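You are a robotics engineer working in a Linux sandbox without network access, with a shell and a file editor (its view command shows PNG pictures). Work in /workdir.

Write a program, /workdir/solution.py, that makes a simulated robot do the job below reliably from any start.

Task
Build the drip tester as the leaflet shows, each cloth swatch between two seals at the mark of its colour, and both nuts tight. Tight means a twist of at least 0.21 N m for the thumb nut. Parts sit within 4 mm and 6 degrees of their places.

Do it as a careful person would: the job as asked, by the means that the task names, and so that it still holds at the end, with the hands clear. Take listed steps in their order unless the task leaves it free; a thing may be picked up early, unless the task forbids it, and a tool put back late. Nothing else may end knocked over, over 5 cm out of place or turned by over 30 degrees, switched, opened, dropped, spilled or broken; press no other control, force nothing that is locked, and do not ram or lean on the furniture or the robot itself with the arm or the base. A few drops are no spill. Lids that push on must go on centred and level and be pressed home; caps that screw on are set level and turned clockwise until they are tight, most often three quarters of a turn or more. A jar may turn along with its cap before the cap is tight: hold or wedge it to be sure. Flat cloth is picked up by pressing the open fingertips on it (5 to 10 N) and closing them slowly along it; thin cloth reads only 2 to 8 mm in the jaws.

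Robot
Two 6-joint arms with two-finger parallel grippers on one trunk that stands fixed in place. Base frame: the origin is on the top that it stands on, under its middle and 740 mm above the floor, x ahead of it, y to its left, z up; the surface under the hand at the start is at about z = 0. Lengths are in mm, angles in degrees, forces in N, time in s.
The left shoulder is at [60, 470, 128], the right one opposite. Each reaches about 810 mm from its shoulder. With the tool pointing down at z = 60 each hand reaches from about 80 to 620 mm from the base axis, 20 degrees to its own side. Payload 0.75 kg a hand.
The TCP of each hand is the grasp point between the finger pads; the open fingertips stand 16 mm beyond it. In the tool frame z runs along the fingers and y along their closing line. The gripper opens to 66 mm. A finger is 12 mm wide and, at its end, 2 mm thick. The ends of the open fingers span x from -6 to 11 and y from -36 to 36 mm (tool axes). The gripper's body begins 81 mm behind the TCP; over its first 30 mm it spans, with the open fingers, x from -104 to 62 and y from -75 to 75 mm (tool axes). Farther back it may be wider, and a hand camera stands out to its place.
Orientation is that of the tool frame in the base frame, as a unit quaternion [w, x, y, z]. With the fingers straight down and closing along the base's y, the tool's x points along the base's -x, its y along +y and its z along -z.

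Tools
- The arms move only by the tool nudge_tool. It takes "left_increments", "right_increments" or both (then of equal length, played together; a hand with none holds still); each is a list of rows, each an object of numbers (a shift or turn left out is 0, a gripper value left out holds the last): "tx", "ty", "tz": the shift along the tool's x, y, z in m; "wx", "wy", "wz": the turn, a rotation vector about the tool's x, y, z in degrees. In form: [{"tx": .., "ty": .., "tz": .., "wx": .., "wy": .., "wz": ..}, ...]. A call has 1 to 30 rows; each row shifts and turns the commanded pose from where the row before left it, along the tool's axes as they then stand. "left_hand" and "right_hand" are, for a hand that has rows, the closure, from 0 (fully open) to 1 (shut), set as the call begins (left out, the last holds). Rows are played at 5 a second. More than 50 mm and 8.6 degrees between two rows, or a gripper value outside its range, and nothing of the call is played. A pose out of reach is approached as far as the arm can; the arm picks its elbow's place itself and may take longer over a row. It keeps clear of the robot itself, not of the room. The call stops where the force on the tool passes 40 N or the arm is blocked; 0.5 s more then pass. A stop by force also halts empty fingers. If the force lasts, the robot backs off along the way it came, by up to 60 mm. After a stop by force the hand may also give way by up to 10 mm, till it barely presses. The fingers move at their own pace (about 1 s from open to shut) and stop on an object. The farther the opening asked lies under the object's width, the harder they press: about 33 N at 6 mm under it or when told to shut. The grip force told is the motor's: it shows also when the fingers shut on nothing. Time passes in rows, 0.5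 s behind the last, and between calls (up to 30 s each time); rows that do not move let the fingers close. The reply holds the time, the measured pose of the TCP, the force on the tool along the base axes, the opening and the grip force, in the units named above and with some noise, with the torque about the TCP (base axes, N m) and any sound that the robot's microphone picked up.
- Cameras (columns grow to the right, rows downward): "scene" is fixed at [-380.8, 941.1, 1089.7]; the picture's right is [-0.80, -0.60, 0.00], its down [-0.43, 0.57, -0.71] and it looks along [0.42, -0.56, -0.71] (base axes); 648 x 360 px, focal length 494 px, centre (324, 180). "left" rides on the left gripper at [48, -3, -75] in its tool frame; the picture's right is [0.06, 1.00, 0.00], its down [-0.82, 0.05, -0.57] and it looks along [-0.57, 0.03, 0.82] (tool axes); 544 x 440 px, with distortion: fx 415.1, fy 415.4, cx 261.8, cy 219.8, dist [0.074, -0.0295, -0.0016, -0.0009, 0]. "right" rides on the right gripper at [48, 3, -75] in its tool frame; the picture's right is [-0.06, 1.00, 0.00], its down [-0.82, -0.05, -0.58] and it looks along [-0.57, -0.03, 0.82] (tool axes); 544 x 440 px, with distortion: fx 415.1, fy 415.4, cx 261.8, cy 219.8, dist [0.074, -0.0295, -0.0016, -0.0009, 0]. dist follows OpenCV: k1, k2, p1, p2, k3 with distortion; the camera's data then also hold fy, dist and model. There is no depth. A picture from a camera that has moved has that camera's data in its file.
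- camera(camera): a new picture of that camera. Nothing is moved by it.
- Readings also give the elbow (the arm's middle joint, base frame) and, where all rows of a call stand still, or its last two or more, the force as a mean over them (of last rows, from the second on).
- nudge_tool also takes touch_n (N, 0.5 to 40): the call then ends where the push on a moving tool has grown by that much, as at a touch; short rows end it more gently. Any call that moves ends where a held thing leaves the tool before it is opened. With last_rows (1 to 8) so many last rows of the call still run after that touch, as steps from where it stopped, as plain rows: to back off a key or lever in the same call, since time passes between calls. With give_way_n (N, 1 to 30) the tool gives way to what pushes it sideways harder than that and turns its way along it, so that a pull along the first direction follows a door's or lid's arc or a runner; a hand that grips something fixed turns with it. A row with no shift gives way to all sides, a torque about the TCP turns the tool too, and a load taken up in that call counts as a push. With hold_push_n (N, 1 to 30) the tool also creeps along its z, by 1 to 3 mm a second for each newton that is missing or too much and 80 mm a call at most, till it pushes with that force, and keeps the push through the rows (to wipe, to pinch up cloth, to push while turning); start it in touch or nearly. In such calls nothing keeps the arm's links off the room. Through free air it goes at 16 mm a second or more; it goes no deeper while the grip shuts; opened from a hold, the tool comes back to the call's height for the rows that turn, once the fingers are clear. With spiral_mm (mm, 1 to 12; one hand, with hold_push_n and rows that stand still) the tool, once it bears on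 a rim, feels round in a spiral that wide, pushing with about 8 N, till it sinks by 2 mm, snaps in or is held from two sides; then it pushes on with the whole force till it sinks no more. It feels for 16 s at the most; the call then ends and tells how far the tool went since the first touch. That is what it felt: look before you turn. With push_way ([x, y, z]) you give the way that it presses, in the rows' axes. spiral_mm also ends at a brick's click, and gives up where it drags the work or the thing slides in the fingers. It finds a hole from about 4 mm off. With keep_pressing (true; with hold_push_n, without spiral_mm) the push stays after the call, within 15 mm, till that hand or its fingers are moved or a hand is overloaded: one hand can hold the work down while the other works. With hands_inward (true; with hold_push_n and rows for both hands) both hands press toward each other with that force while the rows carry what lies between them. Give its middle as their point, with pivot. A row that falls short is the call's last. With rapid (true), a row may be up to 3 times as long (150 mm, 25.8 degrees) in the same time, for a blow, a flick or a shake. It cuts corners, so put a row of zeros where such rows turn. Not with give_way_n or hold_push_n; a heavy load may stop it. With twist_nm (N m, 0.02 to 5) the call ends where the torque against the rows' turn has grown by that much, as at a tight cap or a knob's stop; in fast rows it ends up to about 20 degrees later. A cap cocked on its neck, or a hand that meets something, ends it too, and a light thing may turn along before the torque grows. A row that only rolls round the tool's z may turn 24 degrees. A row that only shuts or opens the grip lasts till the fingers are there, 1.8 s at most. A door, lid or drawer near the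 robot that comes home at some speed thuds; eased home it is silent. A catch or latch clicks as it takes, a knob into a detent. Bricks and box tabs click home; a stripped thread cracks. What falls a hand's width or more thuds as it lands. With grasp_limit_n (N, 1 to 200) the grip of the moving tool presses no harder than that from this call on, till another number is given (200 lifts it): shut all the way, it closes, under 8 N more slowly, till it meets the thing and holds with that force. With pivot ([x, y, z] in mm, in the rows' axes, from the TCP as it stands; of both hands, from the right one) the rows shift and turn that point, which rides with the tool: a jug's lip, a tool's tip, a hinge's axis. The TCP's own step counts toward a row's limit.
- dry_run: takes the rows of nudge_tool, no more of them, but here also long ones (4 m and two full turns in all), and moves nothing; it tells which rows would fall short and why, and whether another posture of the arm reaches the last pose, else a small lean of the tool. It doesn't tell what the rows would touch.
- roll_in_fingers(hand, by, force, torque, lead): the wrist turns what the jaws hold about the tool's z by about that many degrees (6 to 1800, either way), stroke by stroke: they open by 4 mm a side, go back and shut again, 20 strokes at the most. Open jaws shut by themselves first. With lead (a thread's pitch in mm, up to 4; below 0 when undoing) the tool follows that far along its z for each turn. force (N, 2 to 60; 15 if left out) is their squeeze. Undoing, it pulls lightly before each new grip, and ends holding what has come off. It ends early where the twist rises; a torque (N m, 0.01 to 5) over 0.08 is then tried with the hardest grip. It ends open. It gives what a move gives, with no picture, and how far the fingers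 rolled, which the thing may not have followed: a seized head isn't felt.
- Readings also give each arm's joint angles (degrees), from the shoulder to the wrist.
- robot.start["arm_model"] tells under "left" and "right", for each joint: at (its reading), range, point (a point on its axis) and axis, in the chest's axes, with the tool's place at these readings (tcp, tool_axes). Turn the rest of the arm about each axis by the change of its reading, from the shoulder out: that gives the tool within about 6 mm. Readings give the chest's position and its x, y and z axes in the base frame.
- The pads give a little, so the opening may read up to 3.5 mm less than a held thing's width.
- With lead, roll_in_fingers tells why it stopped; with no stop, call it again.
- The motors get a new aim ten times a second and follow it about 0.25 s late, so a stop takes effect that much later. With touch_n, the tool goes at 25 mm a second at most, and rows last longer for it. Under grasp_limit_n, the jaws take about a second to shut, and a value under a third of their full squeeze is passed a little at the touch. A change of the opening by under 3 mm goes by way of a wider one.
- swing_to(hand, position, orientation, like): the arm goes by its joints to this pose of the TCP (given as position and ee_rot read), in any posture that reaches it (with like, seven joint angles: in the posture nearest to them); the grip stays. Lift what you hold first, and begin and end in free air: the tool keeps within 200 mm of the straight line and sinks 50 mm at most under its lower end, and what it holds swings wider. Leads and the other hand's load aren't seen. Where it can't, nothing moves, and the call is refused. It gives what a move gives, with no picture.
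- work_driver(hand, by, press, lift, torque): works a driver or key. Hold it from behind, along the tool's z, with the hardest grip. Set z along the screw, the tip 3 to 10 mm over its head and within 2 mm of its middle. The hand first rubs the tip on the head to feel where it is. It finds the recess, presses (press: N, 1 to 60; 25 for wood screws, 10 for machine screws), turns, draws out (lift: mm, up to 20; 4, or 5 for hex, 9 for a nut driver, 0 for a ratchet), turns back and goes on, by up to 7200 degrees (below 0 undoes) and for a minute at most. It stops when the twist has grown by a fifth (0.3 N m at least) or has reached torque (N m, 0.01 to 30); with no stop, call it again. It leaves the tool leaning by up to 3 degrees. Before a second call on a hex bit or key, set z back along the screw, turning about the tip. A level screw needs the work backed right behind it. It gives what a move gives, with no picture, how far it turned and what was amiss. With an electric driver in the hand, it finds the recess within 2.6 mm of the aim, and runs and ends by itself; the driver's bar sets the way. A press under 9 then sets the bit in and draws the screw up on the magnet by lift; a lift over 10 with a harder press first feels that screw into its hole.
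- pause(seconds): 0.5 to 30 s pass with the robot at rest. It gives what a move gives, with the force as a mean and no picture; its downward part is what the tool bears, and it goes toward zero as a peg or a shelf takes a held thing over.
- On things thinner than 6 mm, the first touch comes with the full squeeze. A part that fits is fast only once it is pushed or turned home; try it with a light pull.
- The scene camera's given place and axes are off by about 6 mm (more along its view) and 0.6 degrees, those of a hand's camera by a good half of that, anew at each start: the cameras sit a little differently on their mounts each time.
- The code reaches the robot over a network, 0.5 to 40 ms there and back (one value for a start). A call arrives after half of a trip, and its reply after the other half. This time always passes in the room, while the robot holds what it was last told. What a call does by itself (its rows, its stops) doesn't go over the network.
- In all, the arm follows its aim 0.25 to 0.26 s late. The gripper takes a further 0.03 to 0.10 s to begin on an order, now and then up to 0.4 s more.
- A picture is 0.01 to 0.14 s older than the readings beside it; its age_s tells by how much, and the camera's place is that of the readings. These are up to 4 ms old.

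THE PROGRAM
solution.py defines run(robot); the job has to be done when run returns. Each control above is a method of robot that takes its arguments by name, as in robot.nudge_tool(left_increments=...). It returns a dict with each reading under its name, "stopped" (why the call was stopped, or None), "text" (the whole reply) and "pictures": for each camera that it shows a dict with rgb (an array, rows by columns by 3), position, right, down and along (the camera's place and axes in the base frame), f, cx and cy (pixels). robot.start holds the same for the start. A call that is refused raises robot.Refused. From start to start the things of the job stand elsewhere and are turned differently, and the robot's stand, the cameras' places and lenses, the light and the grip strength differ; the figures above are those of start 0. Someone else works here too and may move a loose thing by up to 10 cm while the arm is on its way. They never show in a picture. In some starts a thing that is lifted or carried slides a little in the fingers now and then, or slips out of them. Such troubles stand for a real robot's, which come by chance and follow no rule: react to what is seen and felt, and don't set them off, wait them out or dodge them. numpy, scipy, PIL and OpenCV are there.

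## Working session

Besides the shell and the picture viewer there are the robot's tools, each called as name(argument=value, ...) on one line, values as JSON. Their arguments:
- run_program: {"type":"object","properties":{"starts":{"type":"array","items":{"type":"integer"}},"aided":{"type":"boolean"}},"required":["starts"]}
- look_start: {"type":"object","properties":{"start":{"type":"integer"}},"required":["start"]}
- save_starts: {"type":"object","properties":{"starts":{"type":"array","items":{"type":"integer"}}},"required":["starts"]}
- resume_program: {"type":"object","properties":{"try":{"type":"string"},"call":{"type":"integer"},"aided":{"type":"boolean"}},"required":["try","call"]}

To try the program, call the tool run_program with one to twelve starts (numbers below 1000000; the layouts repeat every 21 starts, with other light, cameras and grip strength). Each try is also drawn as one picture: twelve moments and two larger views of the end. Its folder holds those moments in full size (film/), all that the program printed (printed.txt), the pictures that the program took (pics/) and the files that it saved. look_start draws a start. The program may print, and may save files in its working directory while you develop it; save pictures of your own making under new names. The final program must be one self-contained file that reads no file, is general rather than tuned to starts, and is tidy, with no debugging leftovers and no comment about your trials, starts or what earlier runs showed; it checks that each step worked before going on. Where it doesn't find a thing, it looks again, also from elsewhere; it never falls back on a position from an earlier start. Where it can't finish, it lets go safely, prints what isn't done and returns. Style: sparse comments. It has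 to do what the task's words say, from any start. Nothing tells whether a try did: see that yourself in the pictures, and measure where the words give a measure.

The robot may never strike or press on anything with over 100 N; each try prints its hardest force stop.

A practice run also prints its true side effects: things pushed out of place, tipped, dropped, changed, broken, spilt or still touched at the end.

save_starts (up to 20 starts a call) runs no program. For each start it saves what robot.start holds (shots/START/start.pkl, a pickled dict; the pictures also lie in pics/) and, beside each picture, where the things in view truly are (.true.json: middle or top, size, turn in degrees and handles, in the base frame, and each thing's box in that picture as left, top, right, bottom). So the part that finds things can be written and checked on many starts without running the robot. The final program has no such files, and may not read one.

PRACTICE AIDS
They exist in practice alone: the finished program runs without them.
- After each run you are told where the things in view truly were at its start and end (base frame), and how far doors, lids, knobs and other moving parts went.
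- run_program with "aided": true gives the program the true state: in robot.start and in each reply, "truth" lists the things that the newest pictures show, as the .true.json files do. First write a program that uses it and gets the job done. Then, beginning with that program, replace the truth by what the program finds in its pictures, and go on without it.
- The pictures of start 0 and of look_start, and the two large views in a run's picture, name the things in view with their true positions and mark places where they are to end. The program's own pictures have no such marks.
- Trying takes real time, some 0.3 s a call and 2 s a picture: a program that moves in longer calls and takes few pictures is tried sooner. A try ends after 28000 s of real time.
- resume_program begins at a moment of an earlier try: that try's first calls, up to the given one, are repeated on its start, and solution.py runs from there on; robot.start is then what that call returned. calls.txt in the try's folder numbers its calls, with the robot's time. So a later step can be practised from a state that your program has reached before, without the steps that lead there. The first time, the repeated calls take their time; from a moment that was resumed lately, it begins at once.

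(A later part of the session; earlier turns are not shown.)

```bash
cd /workdir && wc -l src/*.py && cat dev/cfg.json 2>/dev/null; cat cfg.json 2>/dev/null; cat solution.py; ls; ls dev
```

```text
  170 src/a_geom.py
  158 src/b_shapes.py
  113 src/c_parts.py
  337 src/d_vision.py
  328 src/e_world.py
  184 src/f_arm.py
  187 src/g_plan.py
  490 src/h_job.py
 1967 total
{"limit":2400,"troubles":8}
import sys; sys.path.insert(0,'/workdir/dev')
from harness import run
__pycache__
dev
mont.py
pics
runs
shots
solution.py
src
src_017
start0
tmp
__pycache__
b1.py
boot.py
cfg.json
crop.py
e2.py
e3.py
ed.py
ex.py
harness.py
k1.py
k2.py
k3.py
k4.py
kin.py
lib.py
logs.py
ov.py
p1.py
p2.py
p3.py
pm.py
pm_extra.py
rec.py
s1.py
show.py
t1.py
t10.py
t11.py
t12.py
t13.py
t2.py
t3.py
t4.py
t5.py
t6.py
t7.py
t8.py
t9.py
v1.py
v10.py
v11.py
v2.py
v3.py
v4.py
v5.py
v6.py
v7.py
v8.py
v9.py
x1.py
x2.py
x3.py
x4.py
x5.py
x6.py
```

```bash
cd /workdir && cat src/a_geom.py src/b_shapes.py src/c_parts.py
```

```text
"""Builds the drip tester with two arms, guided by the hand cameras.

Lengths are in mm and angles in degrees; poses are 4x4 matrices in the base frame.
"""
import collections
import contextlib
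import copy
import itertools

import cv2
import numpy as np
from numpy.linalg import inv, norm
from scipy.linalg import block_diag
from scipy.spatial import ConvexHull
from scipy.spatial.transform import Rotation

# ---------------------------------------------------------------- geometry

DEG = np.pi / 180
UP = np.array([0.0, 0.0, 1.0])


def rot_x(angle):
    c, s = np.cos(angle * DEG), np.sin(angle * DEG)
    return np.array([[1, 0, 0], [0, c, -s], [0, s, c]])


def rot_y(angle):
    c, s = np.cos(angle * DEG), np.sin(angle * DEG)
    return np.array([[c, 0, s], [0, 1, 0], [-s, 0, c]])


def rot_z(angle):
    c, s = np.cos(angle * DEG), np.sin(angle * DEG)
    return np.array([[c, -s, 0], [s, c, 0], [0, 0, 1]])


def frame(position=(0, 0, 0), rotation=np.eye(3)):
    pose = np.eye(4)
    pose[:3, :3], pose[:3, 3] = rotation, position
    return pose


def shifted(pose, by):
    return frame(pose[:3, 3] + by, pose[:3, :3])


def apply(pose, points):
    return np.asarray(points) @ pose[:3, :3].T + pose[:3, 3]


def rotvec(rotation):
    return Rotation.from_matrix(rotation).as_rotvec(degrees=True)


def from_rotvec(vector):
    return Rotation.from_rotvec(vector, degrees=True).as_matrix()


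def heading(vector):
    return np.arctan2(vector[1], vector[0]) / DEG


def wrap(angle):
    return (angle + 180) % 360 - 180


def angle_between(a, b):
    return np.arctan2(norm(np.cross(a, b)), np.dot(a, b)) / DEG


def tipping(pose):
    return angle_between(pose[:3, 2], UP)


def stepped(pose, step):
    """The pose shifted along and turned about its own axes."""
    return pose @ frame(step[:3], from_rotvec(step[3:]))


def step_between(a, b):
    relative = inv(a) @ b
    return np.r_[relative[:3, 3], rotvec(relative[:3, :3])]


def sphere(points):
    centre = (points.min(0) + points.max(0)) / 2
    return centre, norm(points - centre, axis=1).max()


def hull(points):
    return np.unique(ConvexHull(points).equations.round(6), axis=0)


def outside(planes, points):
    """How far each point lies outside a convex body, at the least."""
    return (planes[:, :3] @ points.T + planes[:, 3:]).max(0)


def twists(pose):
    """Columns: the motion (about the origin) that each entry of a step gives."""
    axes = pose[:3, :3]
    return np.block([[axes, np.cross(pose[:3, 3], axes.T).T * DEG], [np.zeros((3, 3)), axes * DEG]])


# -------------------------------------------------------------- kinematics

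SIDE = {"left": -1, "right": 1}
SHOULDER = {"left": np.array([60.0, 470, 128]), "right": np.array([60.0, -470, 128])}
UPPER_ARM, FOREARM, HAND = np.array([60.0, 0, 300]), 300.0, 199.7
JOINT_MIN = np.array([-175.0, -104, 2, -175, -105, -175])
JOINT_MAX = np.array([175.0, 70, 178, 175, 126, 175])
DOWN = np.diag([-1.0, 1, -1])


def chain(hand, q):
    """The tool's pose, the joints' axes and a point on each axis."""
    s = SIDE[hand]
    waist = rot_z(s * q[0])
    upper = waist @ rot_y(q[1])
    fore = upper @ rot_y(q[2])
    rolled = fore @ rot_z(s * q[3])
    tool = rolled @ rot_y(q[4]) @ rot_z(s * q[5])
    shoulder = SHOULDER[hand]
    elbow = shoulder + upper @ UPPER_ARM
    wrist = elbow + FOREARM * fore[:, 2]
    axes = np.array([s * UP, waist[:, 1], waist[:, 1], s * fore[:, 2], rolled[:, 1], s * tool[:, 2]])
    return frame(wrist + HAND * tool[:, 2], tool), axes, np.array([shoulder, shoulder, elbow, wrist, wrist, wrist])


def forward(hand, q):
    return chain(hand, q)[0]


def joint_twists(hand, q):
    _, axes, points = chain(hand, q)
    return np.vstack([np.cross(points, axes).T, axes.T]) * DEG


def gravity(hand, q):
    """The torque (N m) of the arm's own weight on each joint."""
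    tool, axes, points = chain(hand, q)
    masses = np.array([(points[1] + points[2]) / 2, (points[2] + points[3]) / 2, apply(tool, [-10, 0, -110])])
    return np.array([axis @ np.cross(masses[first:] - point, -0.0085 * UP).sum(0)
                     for axis, point, first in zip(axes, points, (0, 0, 1, 2, 2, 2))])


def inverse(hand, pose):
    """Joint angles with the elbow up, or None where the pose is out of reach."""
    wrist = pose[:3, 3] - HAND * pose[:3, 2] - SHOULDER[hand]
    upper, reach = norm(UPPER_ARM), norm(wrist)
    if not 60 < reach < upper + FOREARM - 1:
        return None
    crank = np.arctan2(UPPER_ARM[0], UPPER_ARM[2]) / DEG
    waist = heading(wrist)
    shoulder = (np.arccos(wrist[2] / reach)
                - np.arccos((upper**2 + reach**2 - FOREARM**2) / (2 * upper * reach))) / DEG - crank
    elbow = 180 + crank - np.arccos((upper**2 + FOREARM**2 - reach**2) / (2 * upper * FOREARM)) / DEG
    w = (rot_z(waist) @ rot_y(shoulder + elbow)).T @ pose[:3, :3]
    s = SIDE[hand]
    q = np.array([s * waist, shoulder, elbow, s * heading(w[:, 2]),
                  np.arccos(np.clip(w[2, 2], -1, 1)) / DEG, s * heading([-w[2, 0], w[2, 1]])])
    return q if np.all(q > JOINT_MIN) and np.all(q < JOINT_MAX) else None


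def tool_pose(position, yaw, tilt=0):
    """The fingers point down, tilted toward the heading `yaw`; the camera rides behind."""
    return frame(position, rot_z(yaw) @ rot_y(-tilt) @ DOWN)


# ------------------------------------------------------------------ shapes

(TABLE, WHITE, BLACK, GREY, TEAL, ORANGE, BLUE, YELLOW, BRASS, GLASS, WOOD, STEEL,
 MIRROR, BORE, VAGUE, BACKDROP) = range(16)


def line(a, b, spacing):
    """Points along a line, and its direction."""
    a, b = np.asarray(a, float), np.asarray(b, float)
    count = max(1, round(norm(b - a) / spacing))
    return a + np.outer((np.arange(count) + 0.5) / count, b - a), np.tile((b - a) / norm(b - a), (count, 1))


def circle(x, y, radius, z, arc=0.0):
    t = np.linspace(0, 2 * np.pi, 16 + 4 * int(radius / 3), endpoint=False) + 0.01
    t = t[np.abs(np.cos(t)) >= arc]
    return np.c_[x + radius * np.cos(t), y + radius * np.sin(t), z + 0 * t], np.c_[-np.sin(t), np.cos(t), 0 * t]


class Shape:
    """Surfaces to cast rays at, samples of their edges, and a cloud of points to keep clear of."""

    def __init__(self):
        self.cones, self.discs, self.prisms = np.zeros((0, 8)), np.zeros((0, 7)), []
        self.points, self.tangents = np.zeros((0, 3)), np.zeros((0, 3))
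        self.cloud, self.centre, self.radius = np.zeros((0, 3)), np.zeros(3), 0.0

    def add_edge(self, points, tangents):
        self.points = np.vstack([self.points, points])
        self.tangents = np.vstack([self.tangents, tangents])
        self.add_cloud(points)

    def add_cloud(self, points):
        cloud = np.vstack([self.cloud, points])
        self.cloud = cloud[np.unique((cloud / 3).round(), axis=0, return_index=True)[1]]
        self.centre, self.radius = sphere(cloud)

    def lathe(self, profile, x=0.0, y=0.0, arc=0.0):
        """Rows of the profile: radius, height, material of the face up to the next row.

        With `arc`, only the sectors where |cos| of the azimuth exceeds it are there.
        """
        for (r0, z0, material), (r1, z1, _) in zip(profile, profile[1:]):
            if z0 == z1:
                self.discs = np.vstack([self.discs, [x, y, min(r0, r1), max(r0, r1), z0, arc, material]])
            else:
                self.cones = np.vstack([self.cones, [x, y, r0, z0, (r1 - r0) / (z1 - z0), z1, arc, material]])
                for radius, z in np.linspace((r0, z0), (r1, z1), int(abs(z1 - z0) / 12) + 2)[1:-1]:
                    self.add_cloud(circle(x, y, radius, z, arc)[0])
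        for radius, z in dict.fromkeys(row[:2] for row in profile if row[0] > 0):
            self.add_edge(*circle(x, y, radius, z, arc))
        return self

    def prism(self, lower, upper, material, holes=(), spacing=4.0, side=None):
        """The convex body between two loops; holes (x, y, radius) go through along z."""
        height = upper[0][2] - lower[0][2]
        for loop in (lower, upper) if height > 1 else (upper,):
            for a, b in zip(loop, np.roll(loop, 1, 0)):
                self.add_edge(*line(a, b, spacing))
        for loop in np.linspace(lower, upper, int(height / 20) + 2)[1:-1]:
            self.add_cloud(np.vstack([line(a, b, 20)[0] for a, b in zip(loop, np.roll(loop, 1, 0))]))
        if height > 20:
            for a, b in zip(lower, upper):
                self.add_edge(*line(a, b, spacing))
        self.prisms.append((hull(np.vstack([lower, upper])), holes, material if side is None else side))
        if side is not None:
            self.prisms.append((hull(np.vstack([upper, upper + 0.02 * UP])), holes, material))
        for x, y, radius in holes:
            self.lathe([(radius, upper[0][2], material), (radius, lower[0][2], material)], x, y)
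        return self

    def slab(self, size, z0, z1, material, corner=0.0, holes=(), x=0.0, y=0.0, side=None):
        t = np.arange(3) * 45 if corner else np.zeros(1)
        loop = np.array([(rot_z(90 * k) @ [corner * np.cos(a * DEG), corner * np.sin(a * DEG), 0])
                         + [x + sx * (size[0] / 2 - corner), y + sy * (size[1] / 2 - corner), 0]
                         for k, (sx, sy) in enumerate([(1, 1), (-1, 1), (-1, -1), (1, -1)]) for a in t])
        return self.prism(loop + z0 * UP, loop + z1 * UP, material, holes, side=side)

    def edges(self, eye):
        """The fixed edge samples and those of the round faces' outlines as seen from `eye`."""
        points, tangents = [self.points], [self.tangents]
        for x, y, r0, z0, slope, z1, arc, _ in self.cones:
            cosine = (r0 + slope * (eye[2] - z0)) / (np.hypot(eye[0] - x, eye[1] - y) + 1e-9)
            if abs(cosine) < 1 and not arc and abs(z1 - z0) > 3:
                count = int(abs(z1 - z0) / 4) + 1
                rise = (np.arange(count) + 0.5) / count * (z1 - z0)
                for sign in (-1, 1):
                    t = np.arctan2(eye[1] - y, eye[0] - x) + sign * np.arccos(cosine)
                    way = np.array([slope * np.cos(t), slope * np.sin(t), 1])
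                    points.append([x + r0 * np.cos(t), y + r0 * np.sin(t), z0] + np.outer(rise, way))
                    tangents.append(np.tile(way / norm(way), (count, 1)))
        return np.vstack(points), np.vstack(tangents)

    def cast(self, eye, rays):
        """Range and material of what each ray meets first."""
        dx, dy, dz = (rays[:, k:k + 1] for k in range(3))
        ranges, materials = [], []
        with np.errstate(all="ignore"):
            if len(self.cones):
                x, y, r0, z0, slope, z1, arc, material = self.cones.T
                ox, oy, level = eye[0] - x, eye[1] - y, r0 + slope * (eye[2] - z0)
                a = dx**2 + dy**2 - (slope * dz)**2
                b = ox * dx + oy * dy - level * slope * dz
                root = np.sqrt(b**2 - a * (ox**2 + oy**2 - level**2))
                for t in ((-b - root) / a, (-b + root) / a):
                    z = eye[2] + t * dz
                    hit = (t > 0) & ((z - z0) * (z - z1) <= 0) & (np.abs(ox + t * dx) >= arc * r0)
                    ranges.append(np.where(hit, t, np.inf))
                    materials.append(material)
            if len(self.discs):
                x, y, r0, r1, z, arc, material = self.discs.T
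                t = (z - eye[2]) / dz
                px = eye[0] - x + t * dx
                r = np.hypot(px, eye[1] - y + t * dy)
                ranges.append(np.where((t > 0) & (r >= r0) & (r <= r1) & (np.abs(px) >= arc * r), t, np.inf))
                materials.append(material)
            for planes, holes, material in self.prisms:
                rate = rays @ planes[:, :3].T + 1e-12
                t = -(planes[:, :3] @ eye + planes[:, 3]) / rate
                enter = np.where(rate < 0, t, -np.inf).max(1)
                hit = (enter > 0) & (enter < np.where(rate > 0, t, np.inf).min(1))
                for x, y, radius in holes:
                    hit &= np.hypot(eye[0] - x + enter * rays[:, 0], eye[1] - y + enter * rays[:, 1]) > radius
                ranges.append(np.where(hit, enter, np.inf)[:, None])
                materials.append([material])
        ranges = np.hstack(ranges)
        first = ranges.argmin(1)
        return ranges[np.arange(len(rays)), first], np.concatenate(materials).astype(int)[first]


def pipe(outer, inner, z0, z1, material):
    return [(r, z, material) for r, z in [(inner, z0), (outer, z0), (outer, z1), (inner, z1), (inner, z0)]]


def solid(material, *profile):
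    return [(r, z, material) for r, z in profile]


def cast(scene, eye, rays):
    """Range, material and index of what each ray meets first among the (shape, pose) pairs."""
    ranges, materials, owners = np.full(len(rays), np.inf), np.full(len(rays), BACKDROP), np.full(len(rays), -1)
    for index, (shape, pose) in enumerate(scene):
        local_eye, local_rays = (eye - pose[:3, 3]) @ pose[:3, :3], rays @ pose[:3, :3]
        centre = shape.centre - local_eye
        near = np.flatnonzero(centre @ centre - np.maximum(local_rays @ centre, 0)**2 < (shape.radius + 3)**2)
        if len(near):
            found, material = shape.cast(local_eye, local_rays[near])
            first = found < ranges[near]
            ranges[near[first]], materials[near[first]], owners[near[first]] = found[first], material[first], index
    return ranges, materials, owners


def convex(corners, material):
    """A body that hides what is behind it but has no edges to fit."""
    shape = Shape()
    shape.add_cloud(corners)
    shape.prisms.append((hull(corners), (), material))
    return shape

# ------------------------------------------------------------------- parts

ENDS = (-1, 1)
OPEN = 65.9
ROD, STATION, FLOOR, ROD_TOP = 106.6, 40.0, 13.4, 127.0


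def base_shape():
    shape = Shape().slab((260, 116), 0, FLOOR, GREY, 2, side=MIRROR)
    shape.slab((241.6, 20.5), FLOOR, FLOOR + 0.1, WHITE, y=-44.2)
    for end, colour in zip(ENDS, (BLUE, ORANGE)):
        shape.slab((42.4, 14.4), FLOOR, FLOOR + 0.2, colour, 2, x=end * 48.3, y=-44.3)
        shape.lathe(solid(MIRROR, (4, FLOOR), (4, ROD_TOP - 1), (3, ROD_TOP), (0, ROD_TOP)), end * ROD)
        shape.lathe(pipe(23.6, 22.1, FLOOR, FLOOR + 2.6, GREY), end * STATION)
    return shape


def pair(x, radius):
    return [(end * x, 0, radius) for end in ENDS]


def white_shape():
    shape = Shape().slab((248, 56), 0, 10, WHITE, 4, pair(STATION, 13.3) + pair(ROD, 5.7), side=MIRROR)
    for end in ENDS:
        shape.lathe(pipe(9.4, 5.7, 10, 34, WHITE), end * ROD)
        shape.lathe(pipe(27, 22.7, 10, 29.7, WHITE), end * STATION, arc=0.7)
    return shape


def teal_shape():
    shape = Shape().slab((248, 56), 0, 10, TEAL, 4, pair(STATION, 11.7) + pair(ROD, 5.6))
    for end in ENDS:
        shape.lathe(pipe(20, 16.3, 10, 28, TEAL), end * STATION)
    return shape


def yoke_shape():
    shape = Shape().slab((122, 42), 10.7, 17, GREY, 4, pair(STATION, 7.9))
    for end in ENDS:
        shape.lathe(pipe(19.3, 16, 0, 10.7, GREY), end * STATION)
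    return shape


def hoop_shape(colour):
    return Shape().lathe(solid(colour, (0, 4), (18, 4), (18, 0), (22, 0), (22, 8), (18, 8), (18, 4)))


def leaflet_shape():
    foot = np.array([[-210, 0, 0], [210, 0, 0], [210, 175, 0], [-210, 175, 0]])
    sheet = foot * [1, 0.02, 0]
    return Shape().prism(foot, foot + UP, WHITE, spacing=8).prism(sheet, sheet + [0, 142, 260], WHITE, spacing=8)


class Kind:
    """What is known of a sort of thing.

    The fingers close over `width` at the height `grip`, tilted by one of `tilts` (best first) when it is
    built in. `rests` are the angles by which it may lie tipped over.
    """

    def __init__(self, name, shape, colour, count=1, width=0, grip=0, tilts=(), rests=()):
        self.name, self.shape, self.colour, self.count = name, shape, colour, count
        self.width, self.grip, self.tilts, self.rests = width, grip, tilts, rests
        self.round, self.opening = not shape.prisms, min(width + 12, OPEN)
        self.low, self.high = shape.points.min(0), shape.points.max(0)
        self.height = self.high[2]
        self.planes = hull(shape.points)

    def middle(self, tipped):
        """The height of what shows most of its colour when it lies on the table."""
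        share = 1 if self.colour == STEEL and not tipped else 0.55
        return apply(self.resting(tipped), share * self.height * UP)[2]

    def resting(self, tipped):
        """Its pose when it lies on the table, centred over the origin."""
        turned = frame(rotation=rot_y(tipped))
        return shifted(turned, -apply(turned, self.height / 2 * UP) * [1, 1, 0]
                       - apply(turned, self.shape.points)[:, 2].min() * UP)


BASE = Kind("base", base_shape(), GREY)
LEAFLET = Kind("leaflet", leaflet_shape(), WHITE)
BLOCK = Kind("wooden block", Shape().slab((122, 40), 0, 26, WOOD, 4, pair(STATION, 7.9)), WOOD)
LOWER = Kind("white plate", white_shape(), WHITE, 1, 56, 6, (10, 0, 20, 30, 40))
UPPER = Kind("teal plate", teal_shape(), TEAL, 1, 56, 6, (10, 0, 20, 30, 40))
YOKE = Kind("yoke", yoke_shape(), GREY, 1, 42, 14, (20, 10, 30, 0, 40, 50))
FUNNEL = Kind("funnel", Shape().lathe(solid(YELLOW, (3, 0), (5.5, 0), (5.5, 13.5), (11.4, 13.5), (11.4, 21.5), (26, 48),
                                            (26, 56), (23, 56), (23, 48), (4, 17.5), (3, 0))),
              YELLOW, 2, 52, 52, (20, 30, 10, 40, 50), (68, 180))
TUBE = Kind("tube", Shape().lathe(pipe(15, 12.5, 0, 120, GLASS)), GLASS, 2, 30, 92, (0, 10, 20, -10, -20, 30, 40), (90,))
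CUP = Kind("cup", Shape().lathe([(0, 0, WHITE), (20, 0, MIRROR)] + solid(WHITE, (20, 36), (17, 36), (17, 3), (0, 3))),
           WHITE, 2, 40, 26, (10, 0, 20, 30, -10, 40, -20), (90, 180))
SEAL = Kind("seal", Shape().lathe(pipe(22, 13.5, 0, 8, BLACK)), BLACK, 4, 44, 6, (10, 0, 20, -10, 30))
BLUE_HOOP = Kind("blue hoop", hoop_shape(BLUE), BLUE, 1, 44, 6, (10, 0, 20, -10, 30))
ORANGE_HOOP = Kind("orange hoop", hoop_shape(ORANGE), ORANGE, 1, 44, 6, (10, 0, 20, -10, 30))
NUT = Kind("nut", Shape().lathe(solid(BRASS, (4.7, 0), (13.5, 0), (15, 2), (15, 14.5), (14, 15.5), (4.7, 15.5), (4.7, 0))),
           BRASS, 2, 30, 8, (0,), (90,))
SLEEVE = Kind("sleeve", Shape().lathe([(5, 0, STEEL), (10, 0, MIRROR), (10, 50, STEEL), (5, 50, BORE), (5, 0, BORE)]),
              STEEL, 2, 20, 36, (10, 0, 20, 30, -10, 40), (90,))
REVERSIBLE = (SLEEVE, TUBE, NUT)
KINDS = (BASE, YOKE, LOWER, UPPER, LEAFLET, BLOCK, FUNNEL, TUBE, CUP, SEAL, BLUE_HOOP, ORANGE_HOOP, NUT, SLEEVE)

# --------------------------------------------------------- the robot's body

ARM_FOOT = Shape().lathe(solid(VAGUE, (105, 0), (105, 15), (75, 15), (65, 100), (50, 180), (0, 180)))
POLE = Shape().lathe(solid(VAGUE, (50, 0), (50, 20), (22, 40), (22, 600), (0, 600)))
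FIXTURES = [(ARM_FOOT, frame(shoulder * [1, 1, 0])) for shoulder in SHOULDER.values()] + [(POLE, frame())]
FINGER_OUTLINE = np.array([[17, 19.8, -25], [8.88, 1.67, 16], [8.88, 0.07, 16], [-1.08, 0, 16], [-15.8, 4.07, -25]])
FINGER_ROOT = [[22, 30.7, -50], [-24.6, 6.5, -50], [24, 5, -50], [-20, 70, -50], [15, 70, -50]]
FINGERS = {side: convex(np.vstack([FINGER_OUTLINE[1:4], FINGER_ROOT]) * [1, side, 1], VAGUE) for side in ENDS}
MOUNT = {hand: frame([48, 3 * s, -74.5], rot_z(3.45 * s) @ rot_y(-35.1) @ rot_z(90)) for hand, s in SIDE.items()}
```

```bash
cd /workdir && cat src/d_vision.py
```

```text
# ---------------------------------------------------------------- pictures

# For each material, the least and the most of log(red/green), log(blue/green) and log(brightness),
# with the table's colour as the unit.
TONES = np.array([
    [[-0.03, -0.08, -1.2], [0.04, 0.04, 0.4]],  # TABLE
    [[-0.14, 0.08, -0.5], [-0.04, 0.26, 0.8]],  # WHITE
    [[-0.20, -0.03, -4.0], [0.04, 0.30, -0.88]],  # BLACK
    [[-0.15, 0.17, -1.0], [-0.08, 0.27, -0.22]],  # GREY
    [[-3.00, 0.00, -2.5], [-0.45, 0.40, 0.3]],  # TEAL
    [[0.38, -2.00, -2.0], [2.00, 0.10, 0.5]],  # ORANGE
    [[-1.00, 0.60, -2.0], [0.20, 3.00, 0.3]],  # BLUE
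    [[0.00, -4.00, -2.2], [0.40, -0.45, 0.4]],  # YELLOW
    [[-0.08, -4.00, -2.5], [0.50, -0.25, 0.6]],  # BRASS
    [[-0.40, 0.08, -1.1], [-0.15, 0.36, 0.3]],  # GLASS
    [[0.11, -0.45, -1.2], [0.35, -0.08, 0.3]],  # WOOD
    [[-0.16, 0.08, -0.8], [-0.04, 0.30, 0.8]],  # STEEL
    [[-0.16, -0.08, -1.5], [0.06, 0.28, 0.8]],  # MIRROR
    [[-0.25, -0.20, -4.0], [0.20, 0.35, -0.35]],  # BORE
    [[-9.00, -9.00, -9.0], [9.00, 9.00, 9.0]],  # VAGUE
    [[-9.00, -9.00, -9.0], [9.00, 9.00, 9.0]],  # BACKDROP
], np.float32)
TONE_BLUR = np.array([0.04, 0.05, 0.25], np.float32)
ALIKE = np.all((TONES.mean(1)[:, None] > TONES[:, 0]) & (TONES.mean(1)[:, None] < TONES[:, 1]), axis=2)
DISTINCT = ~(ALIKE | ALIKE.T)
DISTINCT[BACKDROP, BLACK:GLASS] = DISTINCT[BLACK:GLASS, BACKDROP] = True
BORDER = 12


def tones(colours, table):
    red, green, blue = np.moveaxis(np.log(colours * (200 / table).astype(np.float32) + 10), -1, 0)
    return red - green, blue - green, (red + green + blue) / 3 - np.float32(np.log(210))


def table_colour(colours, guess):
    """The colour of those pixels that share the guess's hue, if there are enough of them."""
    red, blue, bright = tones(colours, guess)
    table = (np.abs(red) < 0.04) & (np.abs(blue) < 0.06) & (bright > -0.8)
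    return np.median(colours[table], axis=0) if table.mean() > 0.05 else guess


class View:
    """A hand's picture, freed of distortion, with the readings that go with it."""

    def __init__(self, picture, arm):
        self.arm, self.q, self.width = arm, arm.q, arm.width
        self.lens = np.array([[picture["f"], 0, picture["cx"]], [0, picture["fy"], picture["cy"]], [0, 0, 1]])
        self.size = np.array(picture["rgb"].shape[1::-1])
        maps = cv2.initUndistortRectifyMap(self.lens, np.array(picture["dist"]), None, self.lens,
                                           tuple(self.size.tolist()), cv2.CV_32FC1)
        rgb = cv2.remap(np.ascontiguousarray(picture["rgb"]), *maps, cv2.INTER_CUBIC, borderMode=cv2.BORDER_REPLICATE)
        self.image = cv2.GaussianBlur(rgb.astype(np.float32), (0, 0), 0.7)
        self.suits = None

    def grade(self, table):
        """Works out how well each pixel suits each material, from 0 to 255."""
        channels = tones(self.image, table)
        self.suits = np.empty((len(TONES), *self.image.shape[:2]), np.uint8)
        for material, (low, high) in enumerate(TONES):
            off = [np.maximum(a - c, c - b) / blur for c, a, b, blur in zip(channels, low, high, TONE_BLUR)]
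            self.suits[material] = 255 * np.clip(1 - np.maximum(np.maximum(off[0], off[1]), off[2]), 0, 1)

    def suit(self, materials, pixels):
        u, v = (np.clip(pixels[..., k] + 0.5, 0, self.size[k] - 1).astype(int) for k in (0, 1))
        return self.suits[materials, v, u] / np.float32(255)

    def shows(self, pixels):
        return np.all((pixels > BORDER) & (pixels < self.size - BORDER), axis=-1)

    def project(self, camera, points):
        local = (points - camera[:3, 3]) @ camera[:3, :3]
        return (local @ self.lens.T)[..., :2] / np.maximum(local[..., 2:], 1)

    def trace(self, camera, points, tangents):
        """The pixels of edge samples and the edges' normals there."""
        pixels = self.project(camera, points)
        along = self.project(camera, points + 0.1 * tangents) - pixels
        return pixels, np.c_[along[:, 1], -along[:, 0]] / (norm(along, axis=1)[:, None] + 1e-12)

    def rays(self, camera, pixels):
        rays = np.c_[pixels, np.ones(len(pixels))] @ inv(self.lens).T @ camera[:3, :3].T
        return rays / norm(rays, axis=1)[:, None]

    def dropped(self, pixels, height):
        """Where the pixels' rays meet a level plane."""
        camera = self.arm.camera
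        rays = self.rays(camera, pixels)
        return camera[:3, 3] + rays * ((camera[2, 3] - height) / np.maximum(-rays[:, 2:], 0.05))

    def rates(self, camera, points, normals):
        """How far a twist moves each point's pixel along its normal."""
        local = (points - camera[:3, 3]) @ camera[:3, :3]
        depth = np.maximum(local[:, 2:], 1)
        across = normals * np.diag(self.lens)[:2] / depth
        shift = np.c_[across, -(across * local[:, :2] / depth).sum(1)] @ camera[:3, :3].T
        return np.c_[shift, np.cross(points, shift)]

    def search(self, pixels, normals, sides, radius):
        """The offset of the likeliest edge along each normal, and how far it is to be trusted."""
        offsets = np.arange(-np.ceil(radius) - 4.5, np.ceil(radius) + 4.6, 0.5)
        spots = (pixels[:, None] + offsets[:, None] * normals[:, None]).astype(np.float32)
        colours = cv2.remap(self.image, spots[..., 0], spots[..., 1], cv2.INTER_CUBIC, borderMode=cv2.BORDER_REPLICATE)
        slope = norm(colours[:, 9:-7] - colours[:, 7:-9], axis=2)
        before, middle, after = slope[:, :-2], slope[:, 1:-1], slope[:, 2:]
        first, second = (0.1 + 0.9 * self.suit(sides[:, [k]], spots) for k in (0, 1))
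        beside = first[:, 4:-14] * second[:, 14:-4]
        trust = (np.clip((middle - 2.5) / 7, 0, 1) * ((middle >= before) & (middle > after))
                 * np.maximum(first[:, 4:-14], first[:, :-18]) * np.maximum(second[:, 14:-4], second[:, 18:]))
        offsets = offsets[9:-9]
        merit = trust * np.sqrt((beside + 0.2) * np.minimum(middle, 50)) * np.exp(-(offsets / radius)**2)
        best = np.arange(len(pixels)), merit.argmax(1)
        bend = np.minimum(before[best] - 2 * middle[best] + after[best], -1e-6)
        return offsets[best[1]] + np.clip(0.25 * (before[best] - after[best]) / bend, -0.5, 0.5), trust[best]


def visible_edges(view, camera, scene, everywhere=False):
    """Points, tangents and the materials to either side of the edges that the scene's first shape shows."""
    shape, pose = scene[0]
    points, tangents = shape.edges(apply(inv(pose), camera[:3, 3]))
    places = apply(pose, points)
    pixels, normals = view.trace(camera, places, tangents @ pose[:3, :3].T)
    keep = np.flatnonzero(((places - camera[:3, 3]) @ camera[:3, 2] > 30) & (view.shows(pixels) | everywhere))
    keep = keep[np.linspace(0, len(keep) - 1, min(len(keep), 500)).astype(int)]
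    beside = np.vstack([pixels[keep] + offset * normals[keep] for offset in (-2, -0.15, 0.15, 2)])
    ranges, materials, owners = (a.reshape(4, -1) for a in cast(scene, camera[:3, 3], view.rays(camera, beside)))
    beyond = ranges[1:3] - norm(places[keep] - camera[:3, 3], axis=1)
    seen = (beyond.max(0) > -1.5) & np.any((owners[1:3] == 0) & (beyond > -12) & (beyond < 3), axis=0)
    seen &= (materials[0] == materials[1]) & (materials[2] == materials[3]) & np.all(materials != VAGUE, axis=0)
    return points[keep[seen]], tangents[keep[seen]], materials[1:3, seen].T


# ------------------------------------------------------------------ belief

class Belief:
    """A Kalman filter over the arms' errors and the poses of the things."""

    def __init__(self):
        self.x, self.cov = np.zeros(0), np.zeros((0, 0))

    def add(self, sigmas):
        self.x = np.r_[self.x, np.zeros(len(sigmas))]
        self.cov = block_diag(self.cov, np.diag(np.square(sigmas)))
        return slice(len(self.x) - len(sigmas), len(self.x))

    def loosen(self, slot, sigmas, keep=1.0):
        self.x[slot] *= keep
        self.cov[slot] *= keep
        self.cov[:, slot] *= keep
        self.cov[slot, slot] += np.diag(np.square(sigmas))


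class Thing:
    """A thing on the table, in a hand or on the base: `parent` is None, the arm or the base."""

    def __init__(self, belief, kind):
        self.belief, self.kind, self.slot = belief, kind, belief.add(np.zeros(6))
        self.parent, self.anchor, self.offset = None, frame(), frame()
        self.lost, self.askew, self.agreement, self.support = False, False, 0.0, 0.0

    def put(self, parent, anchor, offset, sigmas):
        """The sigmas tell how far it may be shifted along and turned about the anchor's axes."""
        self.parent, self.anchor, self.offset = parent, anchor, offset
        self.belief.loosen(self.slot, sigmas, keep=0)

    def set_loose(self, lost):
        """Leaves it where it is believed to be, but no longer as part of a hand or the base."""
        pose = self.pose
        anchor = frame(pose[:3, 3] * [1, 1, not lost])
        self.put(None, anchor, frame() if lost else inv(anchor) @ pose, [2, 2, 2, 3, 3, 3])
        self.lost, self.askew = lost, True

    @property
    def root(self):
        return self.parent.root if isinstance(self.parent, Thing) else self

    @property
    def hinge(self):
        own = stepped(self.anchor, self.belief.x[self.slot])
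        return self.parent.pose @ own if self.parent else own

    @property
    def pose(self):
        return self.hinge @ self.offset

    def motion(self):
        """Columns: the twist that each entry of the belief gives it."""
        motion = self.parent.motion() if self.parent else np.zeros((6, len(self.belief.x)))
        motion[:, self.slot] += twists(self.hinge)
        return motion


class Hand:
    """Where a hand and its camera truly are, given the readings of the joints."""

    SLACK = np.array([0.7, 0.7, 0.7, 0.2, 0.2, 0.2])

    def __init__(self, belief, name):
        self.belief, self.name = belief, name
        self.joints = belief.add([1.5, 1, 1, 2.2, 1.6, 2.2, 0.15, 0.3, 0.5, 0.5])
        self.flange = belief.add([0.7, 0.7, 0.7, 0.3, 0.3, 0.3])
        self.slack = belief.add(self.SLACK)
        self.mount = belief.add([2.5, 2.5, 4.5, 0.25, 0.25, 0.25])
        self.q, self.last_seen, self.width, self.table, self.held = np.zeros(6), np.zeros(6), OPEN, None, None

    def bends(self, q):
        """How the joints' zero errors and their give under the arm's weight add to the readings."""
        return np.c_[np.eye(6), np.diag(gravity(self.name, q))[:, 1:5]]

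    def pose_at(self, q):
        x = self.belief.x
        return stepped(forward(self.name, q + self.bends(q) @ x[self.joints]), x[self.flange] + x[self.slack])

    def joints_for(self, pose):
        """The readings at which the tool truly has this pose, or None."""
        x = self.belief.x
        q = inverse(self.name, pose @ inv(stepped(frame(), x[self.flange] + x[self.slack])))
        return None if q is None else q - self.bends(q - x[self.joints][:6]) @ x[self.joints]

    @property
    def pose(self):
        return self.pose_at(self.q)

    @property
    def camera(self):
        return self.pose @ stepped(MOUNT[self.name], self.belief.x[self.mount])

    def motion(self):
        motion, bends = np.zeros((6, len(self.belief.x))), self.bends(self.q)
        motion[:, self.joints] = joint_twists(self.name, self.q + bends @ self.belief.x[self.joints]) @ bends
        motion[:, self.flange] = motion[:, self.slack] = twists(self.pose)
        return motion

    def camera_motion(self):
        motion = self.motion()
        motion[:, self.mount] = twists(self.camera)
        return motion

    def fingers(self):
        pose = self.pose
        return [(shape, pose @ frame([0, side * self.width / 2, 0])) for side, shape in FINGERS.items()]

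    def age(self):
        """What the model of the arm misses stays much the same only over short moves."""
        keep = 0.98 * np.exp(-norm(self.q - self.last_seen) / 40)
        self.belief.loosen(self.slack, self.SLACK * np.sqrt(1 - keep**2), keep)
        self.last_seen = self.q


class Fit:
    """Moves the belief till a thing's edges lie on those in a picture."""

    def __init__(self, view, thing, alone=False):
        self.view, self.thing, self.belief = view, thing, thing.belief
        self.prior = self.belief.x.copy()
        self.link = thing.motion() - view.arm.camera_motion() * (not alone)
        self.gain = self.belief.cov @ self.link.T
        self.spread = self.link @ self.gain
        self.information, self.count, self.agreement = np.zeros((6, 6)), 0, 0.0
        self.unsettled = self.spread

    def placed(self, edges):
        camera, pose = self.view.arm.camera, self.thing.pose
        points = apply(pose, edges[0])
        return (camera, points, *self.view.trace(camera, points, edges[1] @ pose[:3, :3].T))

    def slide(self, edges):
        """Tries all likely shifts in the picture, takes the best and gives its score."""
        keep = np.flatnonzero(DISTINCT[tuple(edges[2].T)])
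        if len(keep) < 6:
            return 0.0
        edges = [a[keep[::len(keep) // 90 + 1]] for a in edges]
        view, sides = self.view, edges[2]
        camera, points, pixels, normals = self.placed(edges)
        middle = points[np.argsort(norm(pixels - view.size / 2, axis=1))[:len(points) // 2]].mean(0)
        rates = view.rates(camera, np.array([middle, middle]), np.eye(2))
        scatter = rates @ self.spread @ rates.T + 0.01 * np.eye(2)
        ways = self.gain @ rates.T @ inv(scatter)
        self.unsettled = self.spread - self.link @ ways @ rates @ self.spread
        variances, axes = np.linalg.eigh(scatter)
        sigmas = np.minimum(np.sqrt(variances), 120)
        step = max(1.5, np.sqrt(sigmas.prod() / 80))
        grid = np.array(list(itertools.product(*(np.arange(-n, n + 1) * step for n in (3.5 * sigmas / step).round()))))
        oddness = norm(grid / np.maximum(sigmas, step / 2), axis=1)
        shifts, oddness = grid[oddness < 3.6] @ axes.T, oddness[oddness < 3.6]
        moves = np.array([twist[:3] + np.cross(twist[3:], points) for twist in (self.link @ ways).T])
        spots = view.project(camera, points + np.tensordot(shifts, moves, 1))
        reach = max(3, step) * normals
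        match = view.suit(sides[:, 0], spots - reach) * view.suit(sides[:, 1], spots + reach)
        scores = np.where(view.shows(spots), match, 0.2).mean(1) * (1 - 0.01 * oddness**2)
        self.belief.x = self.prior + ways @ shifts[scores.argmax()]
        return scores.max()

    def settle(self, edges):
        if len(edges[0]) < 6:
            self.count, self.agreement = 0, 0.0
            return
        view, sides = self.view, edges[2]
        telling = DISTINCT[tuple(sides.T)]
        camera, points, pixels, normals = self.placed(edges)
        noise = np.hypot(0.5, 0.25 * view.lens[0, 0] / norm(points - camera[:3, 3], axis=1))
        rates = view.rates(camera, points, normals)
        doubt = np.sqrt(np.abs((rates @ self.unsettled * rates).sum(1)).max())
        least = 2.2 * np.median(noise) + 0.7
        for radius in np.geomspace(np.clip(2.5 * doubt, least + 1.5, 16), least, 5):
            offsets, trust = view.search(pixels, normals, sides, radius)
            weights = (trust * np.where(telling, 1, 0.4 * min(1, 4 / radius)**2) * view.shows(pixels)
                       / (1 + (2 * offsets / radius)**2)**2 / noise**2 * min(0.5, 40 / len(points)))
            self.information = rates.T @ (rates * weights[:, None])
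            pull = rates.T @ (weights * offsets) + self.information @ self.link @ (self.belief.x - self.prior)
            self.pull = np.linalg.solve(np.eye(6) + self.information @ self.spread, pull)
            self.belief.x = self.prior + self.gain @ self.pull
            camera, points, pixels, normals = self.placed(edges)
            rates = view.rates(camera, points, normals)
        offsets, trust = view.search(pixels, normals, sides, least)
        self.count = telling.sum()
        self.agreement = np.sum(telling & (trust > 0.25) & (np.abs(offsets) < 0.8 * least)) / max(self.count, 1)
        self.unsettled = np.linalg.solve(np.eye(6) + self.spread @ self.information, self.spread)

    def surprise(self):
        """How many sigmas the fit lies from what was believed."""
        return np.sqrt(abs(self.pull @ self.spread @ self.pull))

    def vagueness(self):
        """How well the fit tells where the thing is, seen from the camera."""
        rates = np.c_[np.eye(3), np.cross(self.thing.pose[:3, 3], np.eye(3))]
        return np.sqrt(np.linalg.eigvalsh(rates @ self.unsettled @ rates.T).max())

    def accept(self):
        learnt = np.linalg.solve(np.eye(6) + self.information @ self.spread, self.information)
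        cov = self.belief.cov - self.gain @ learnt @ self.gain.T
        self.belief.cov = (cov + cov.T) / 2
        self.thing.agreement, self.thing.lost = self.agreement, False

    def reject(self):
        self.belief.x = self.prior.copy()
```

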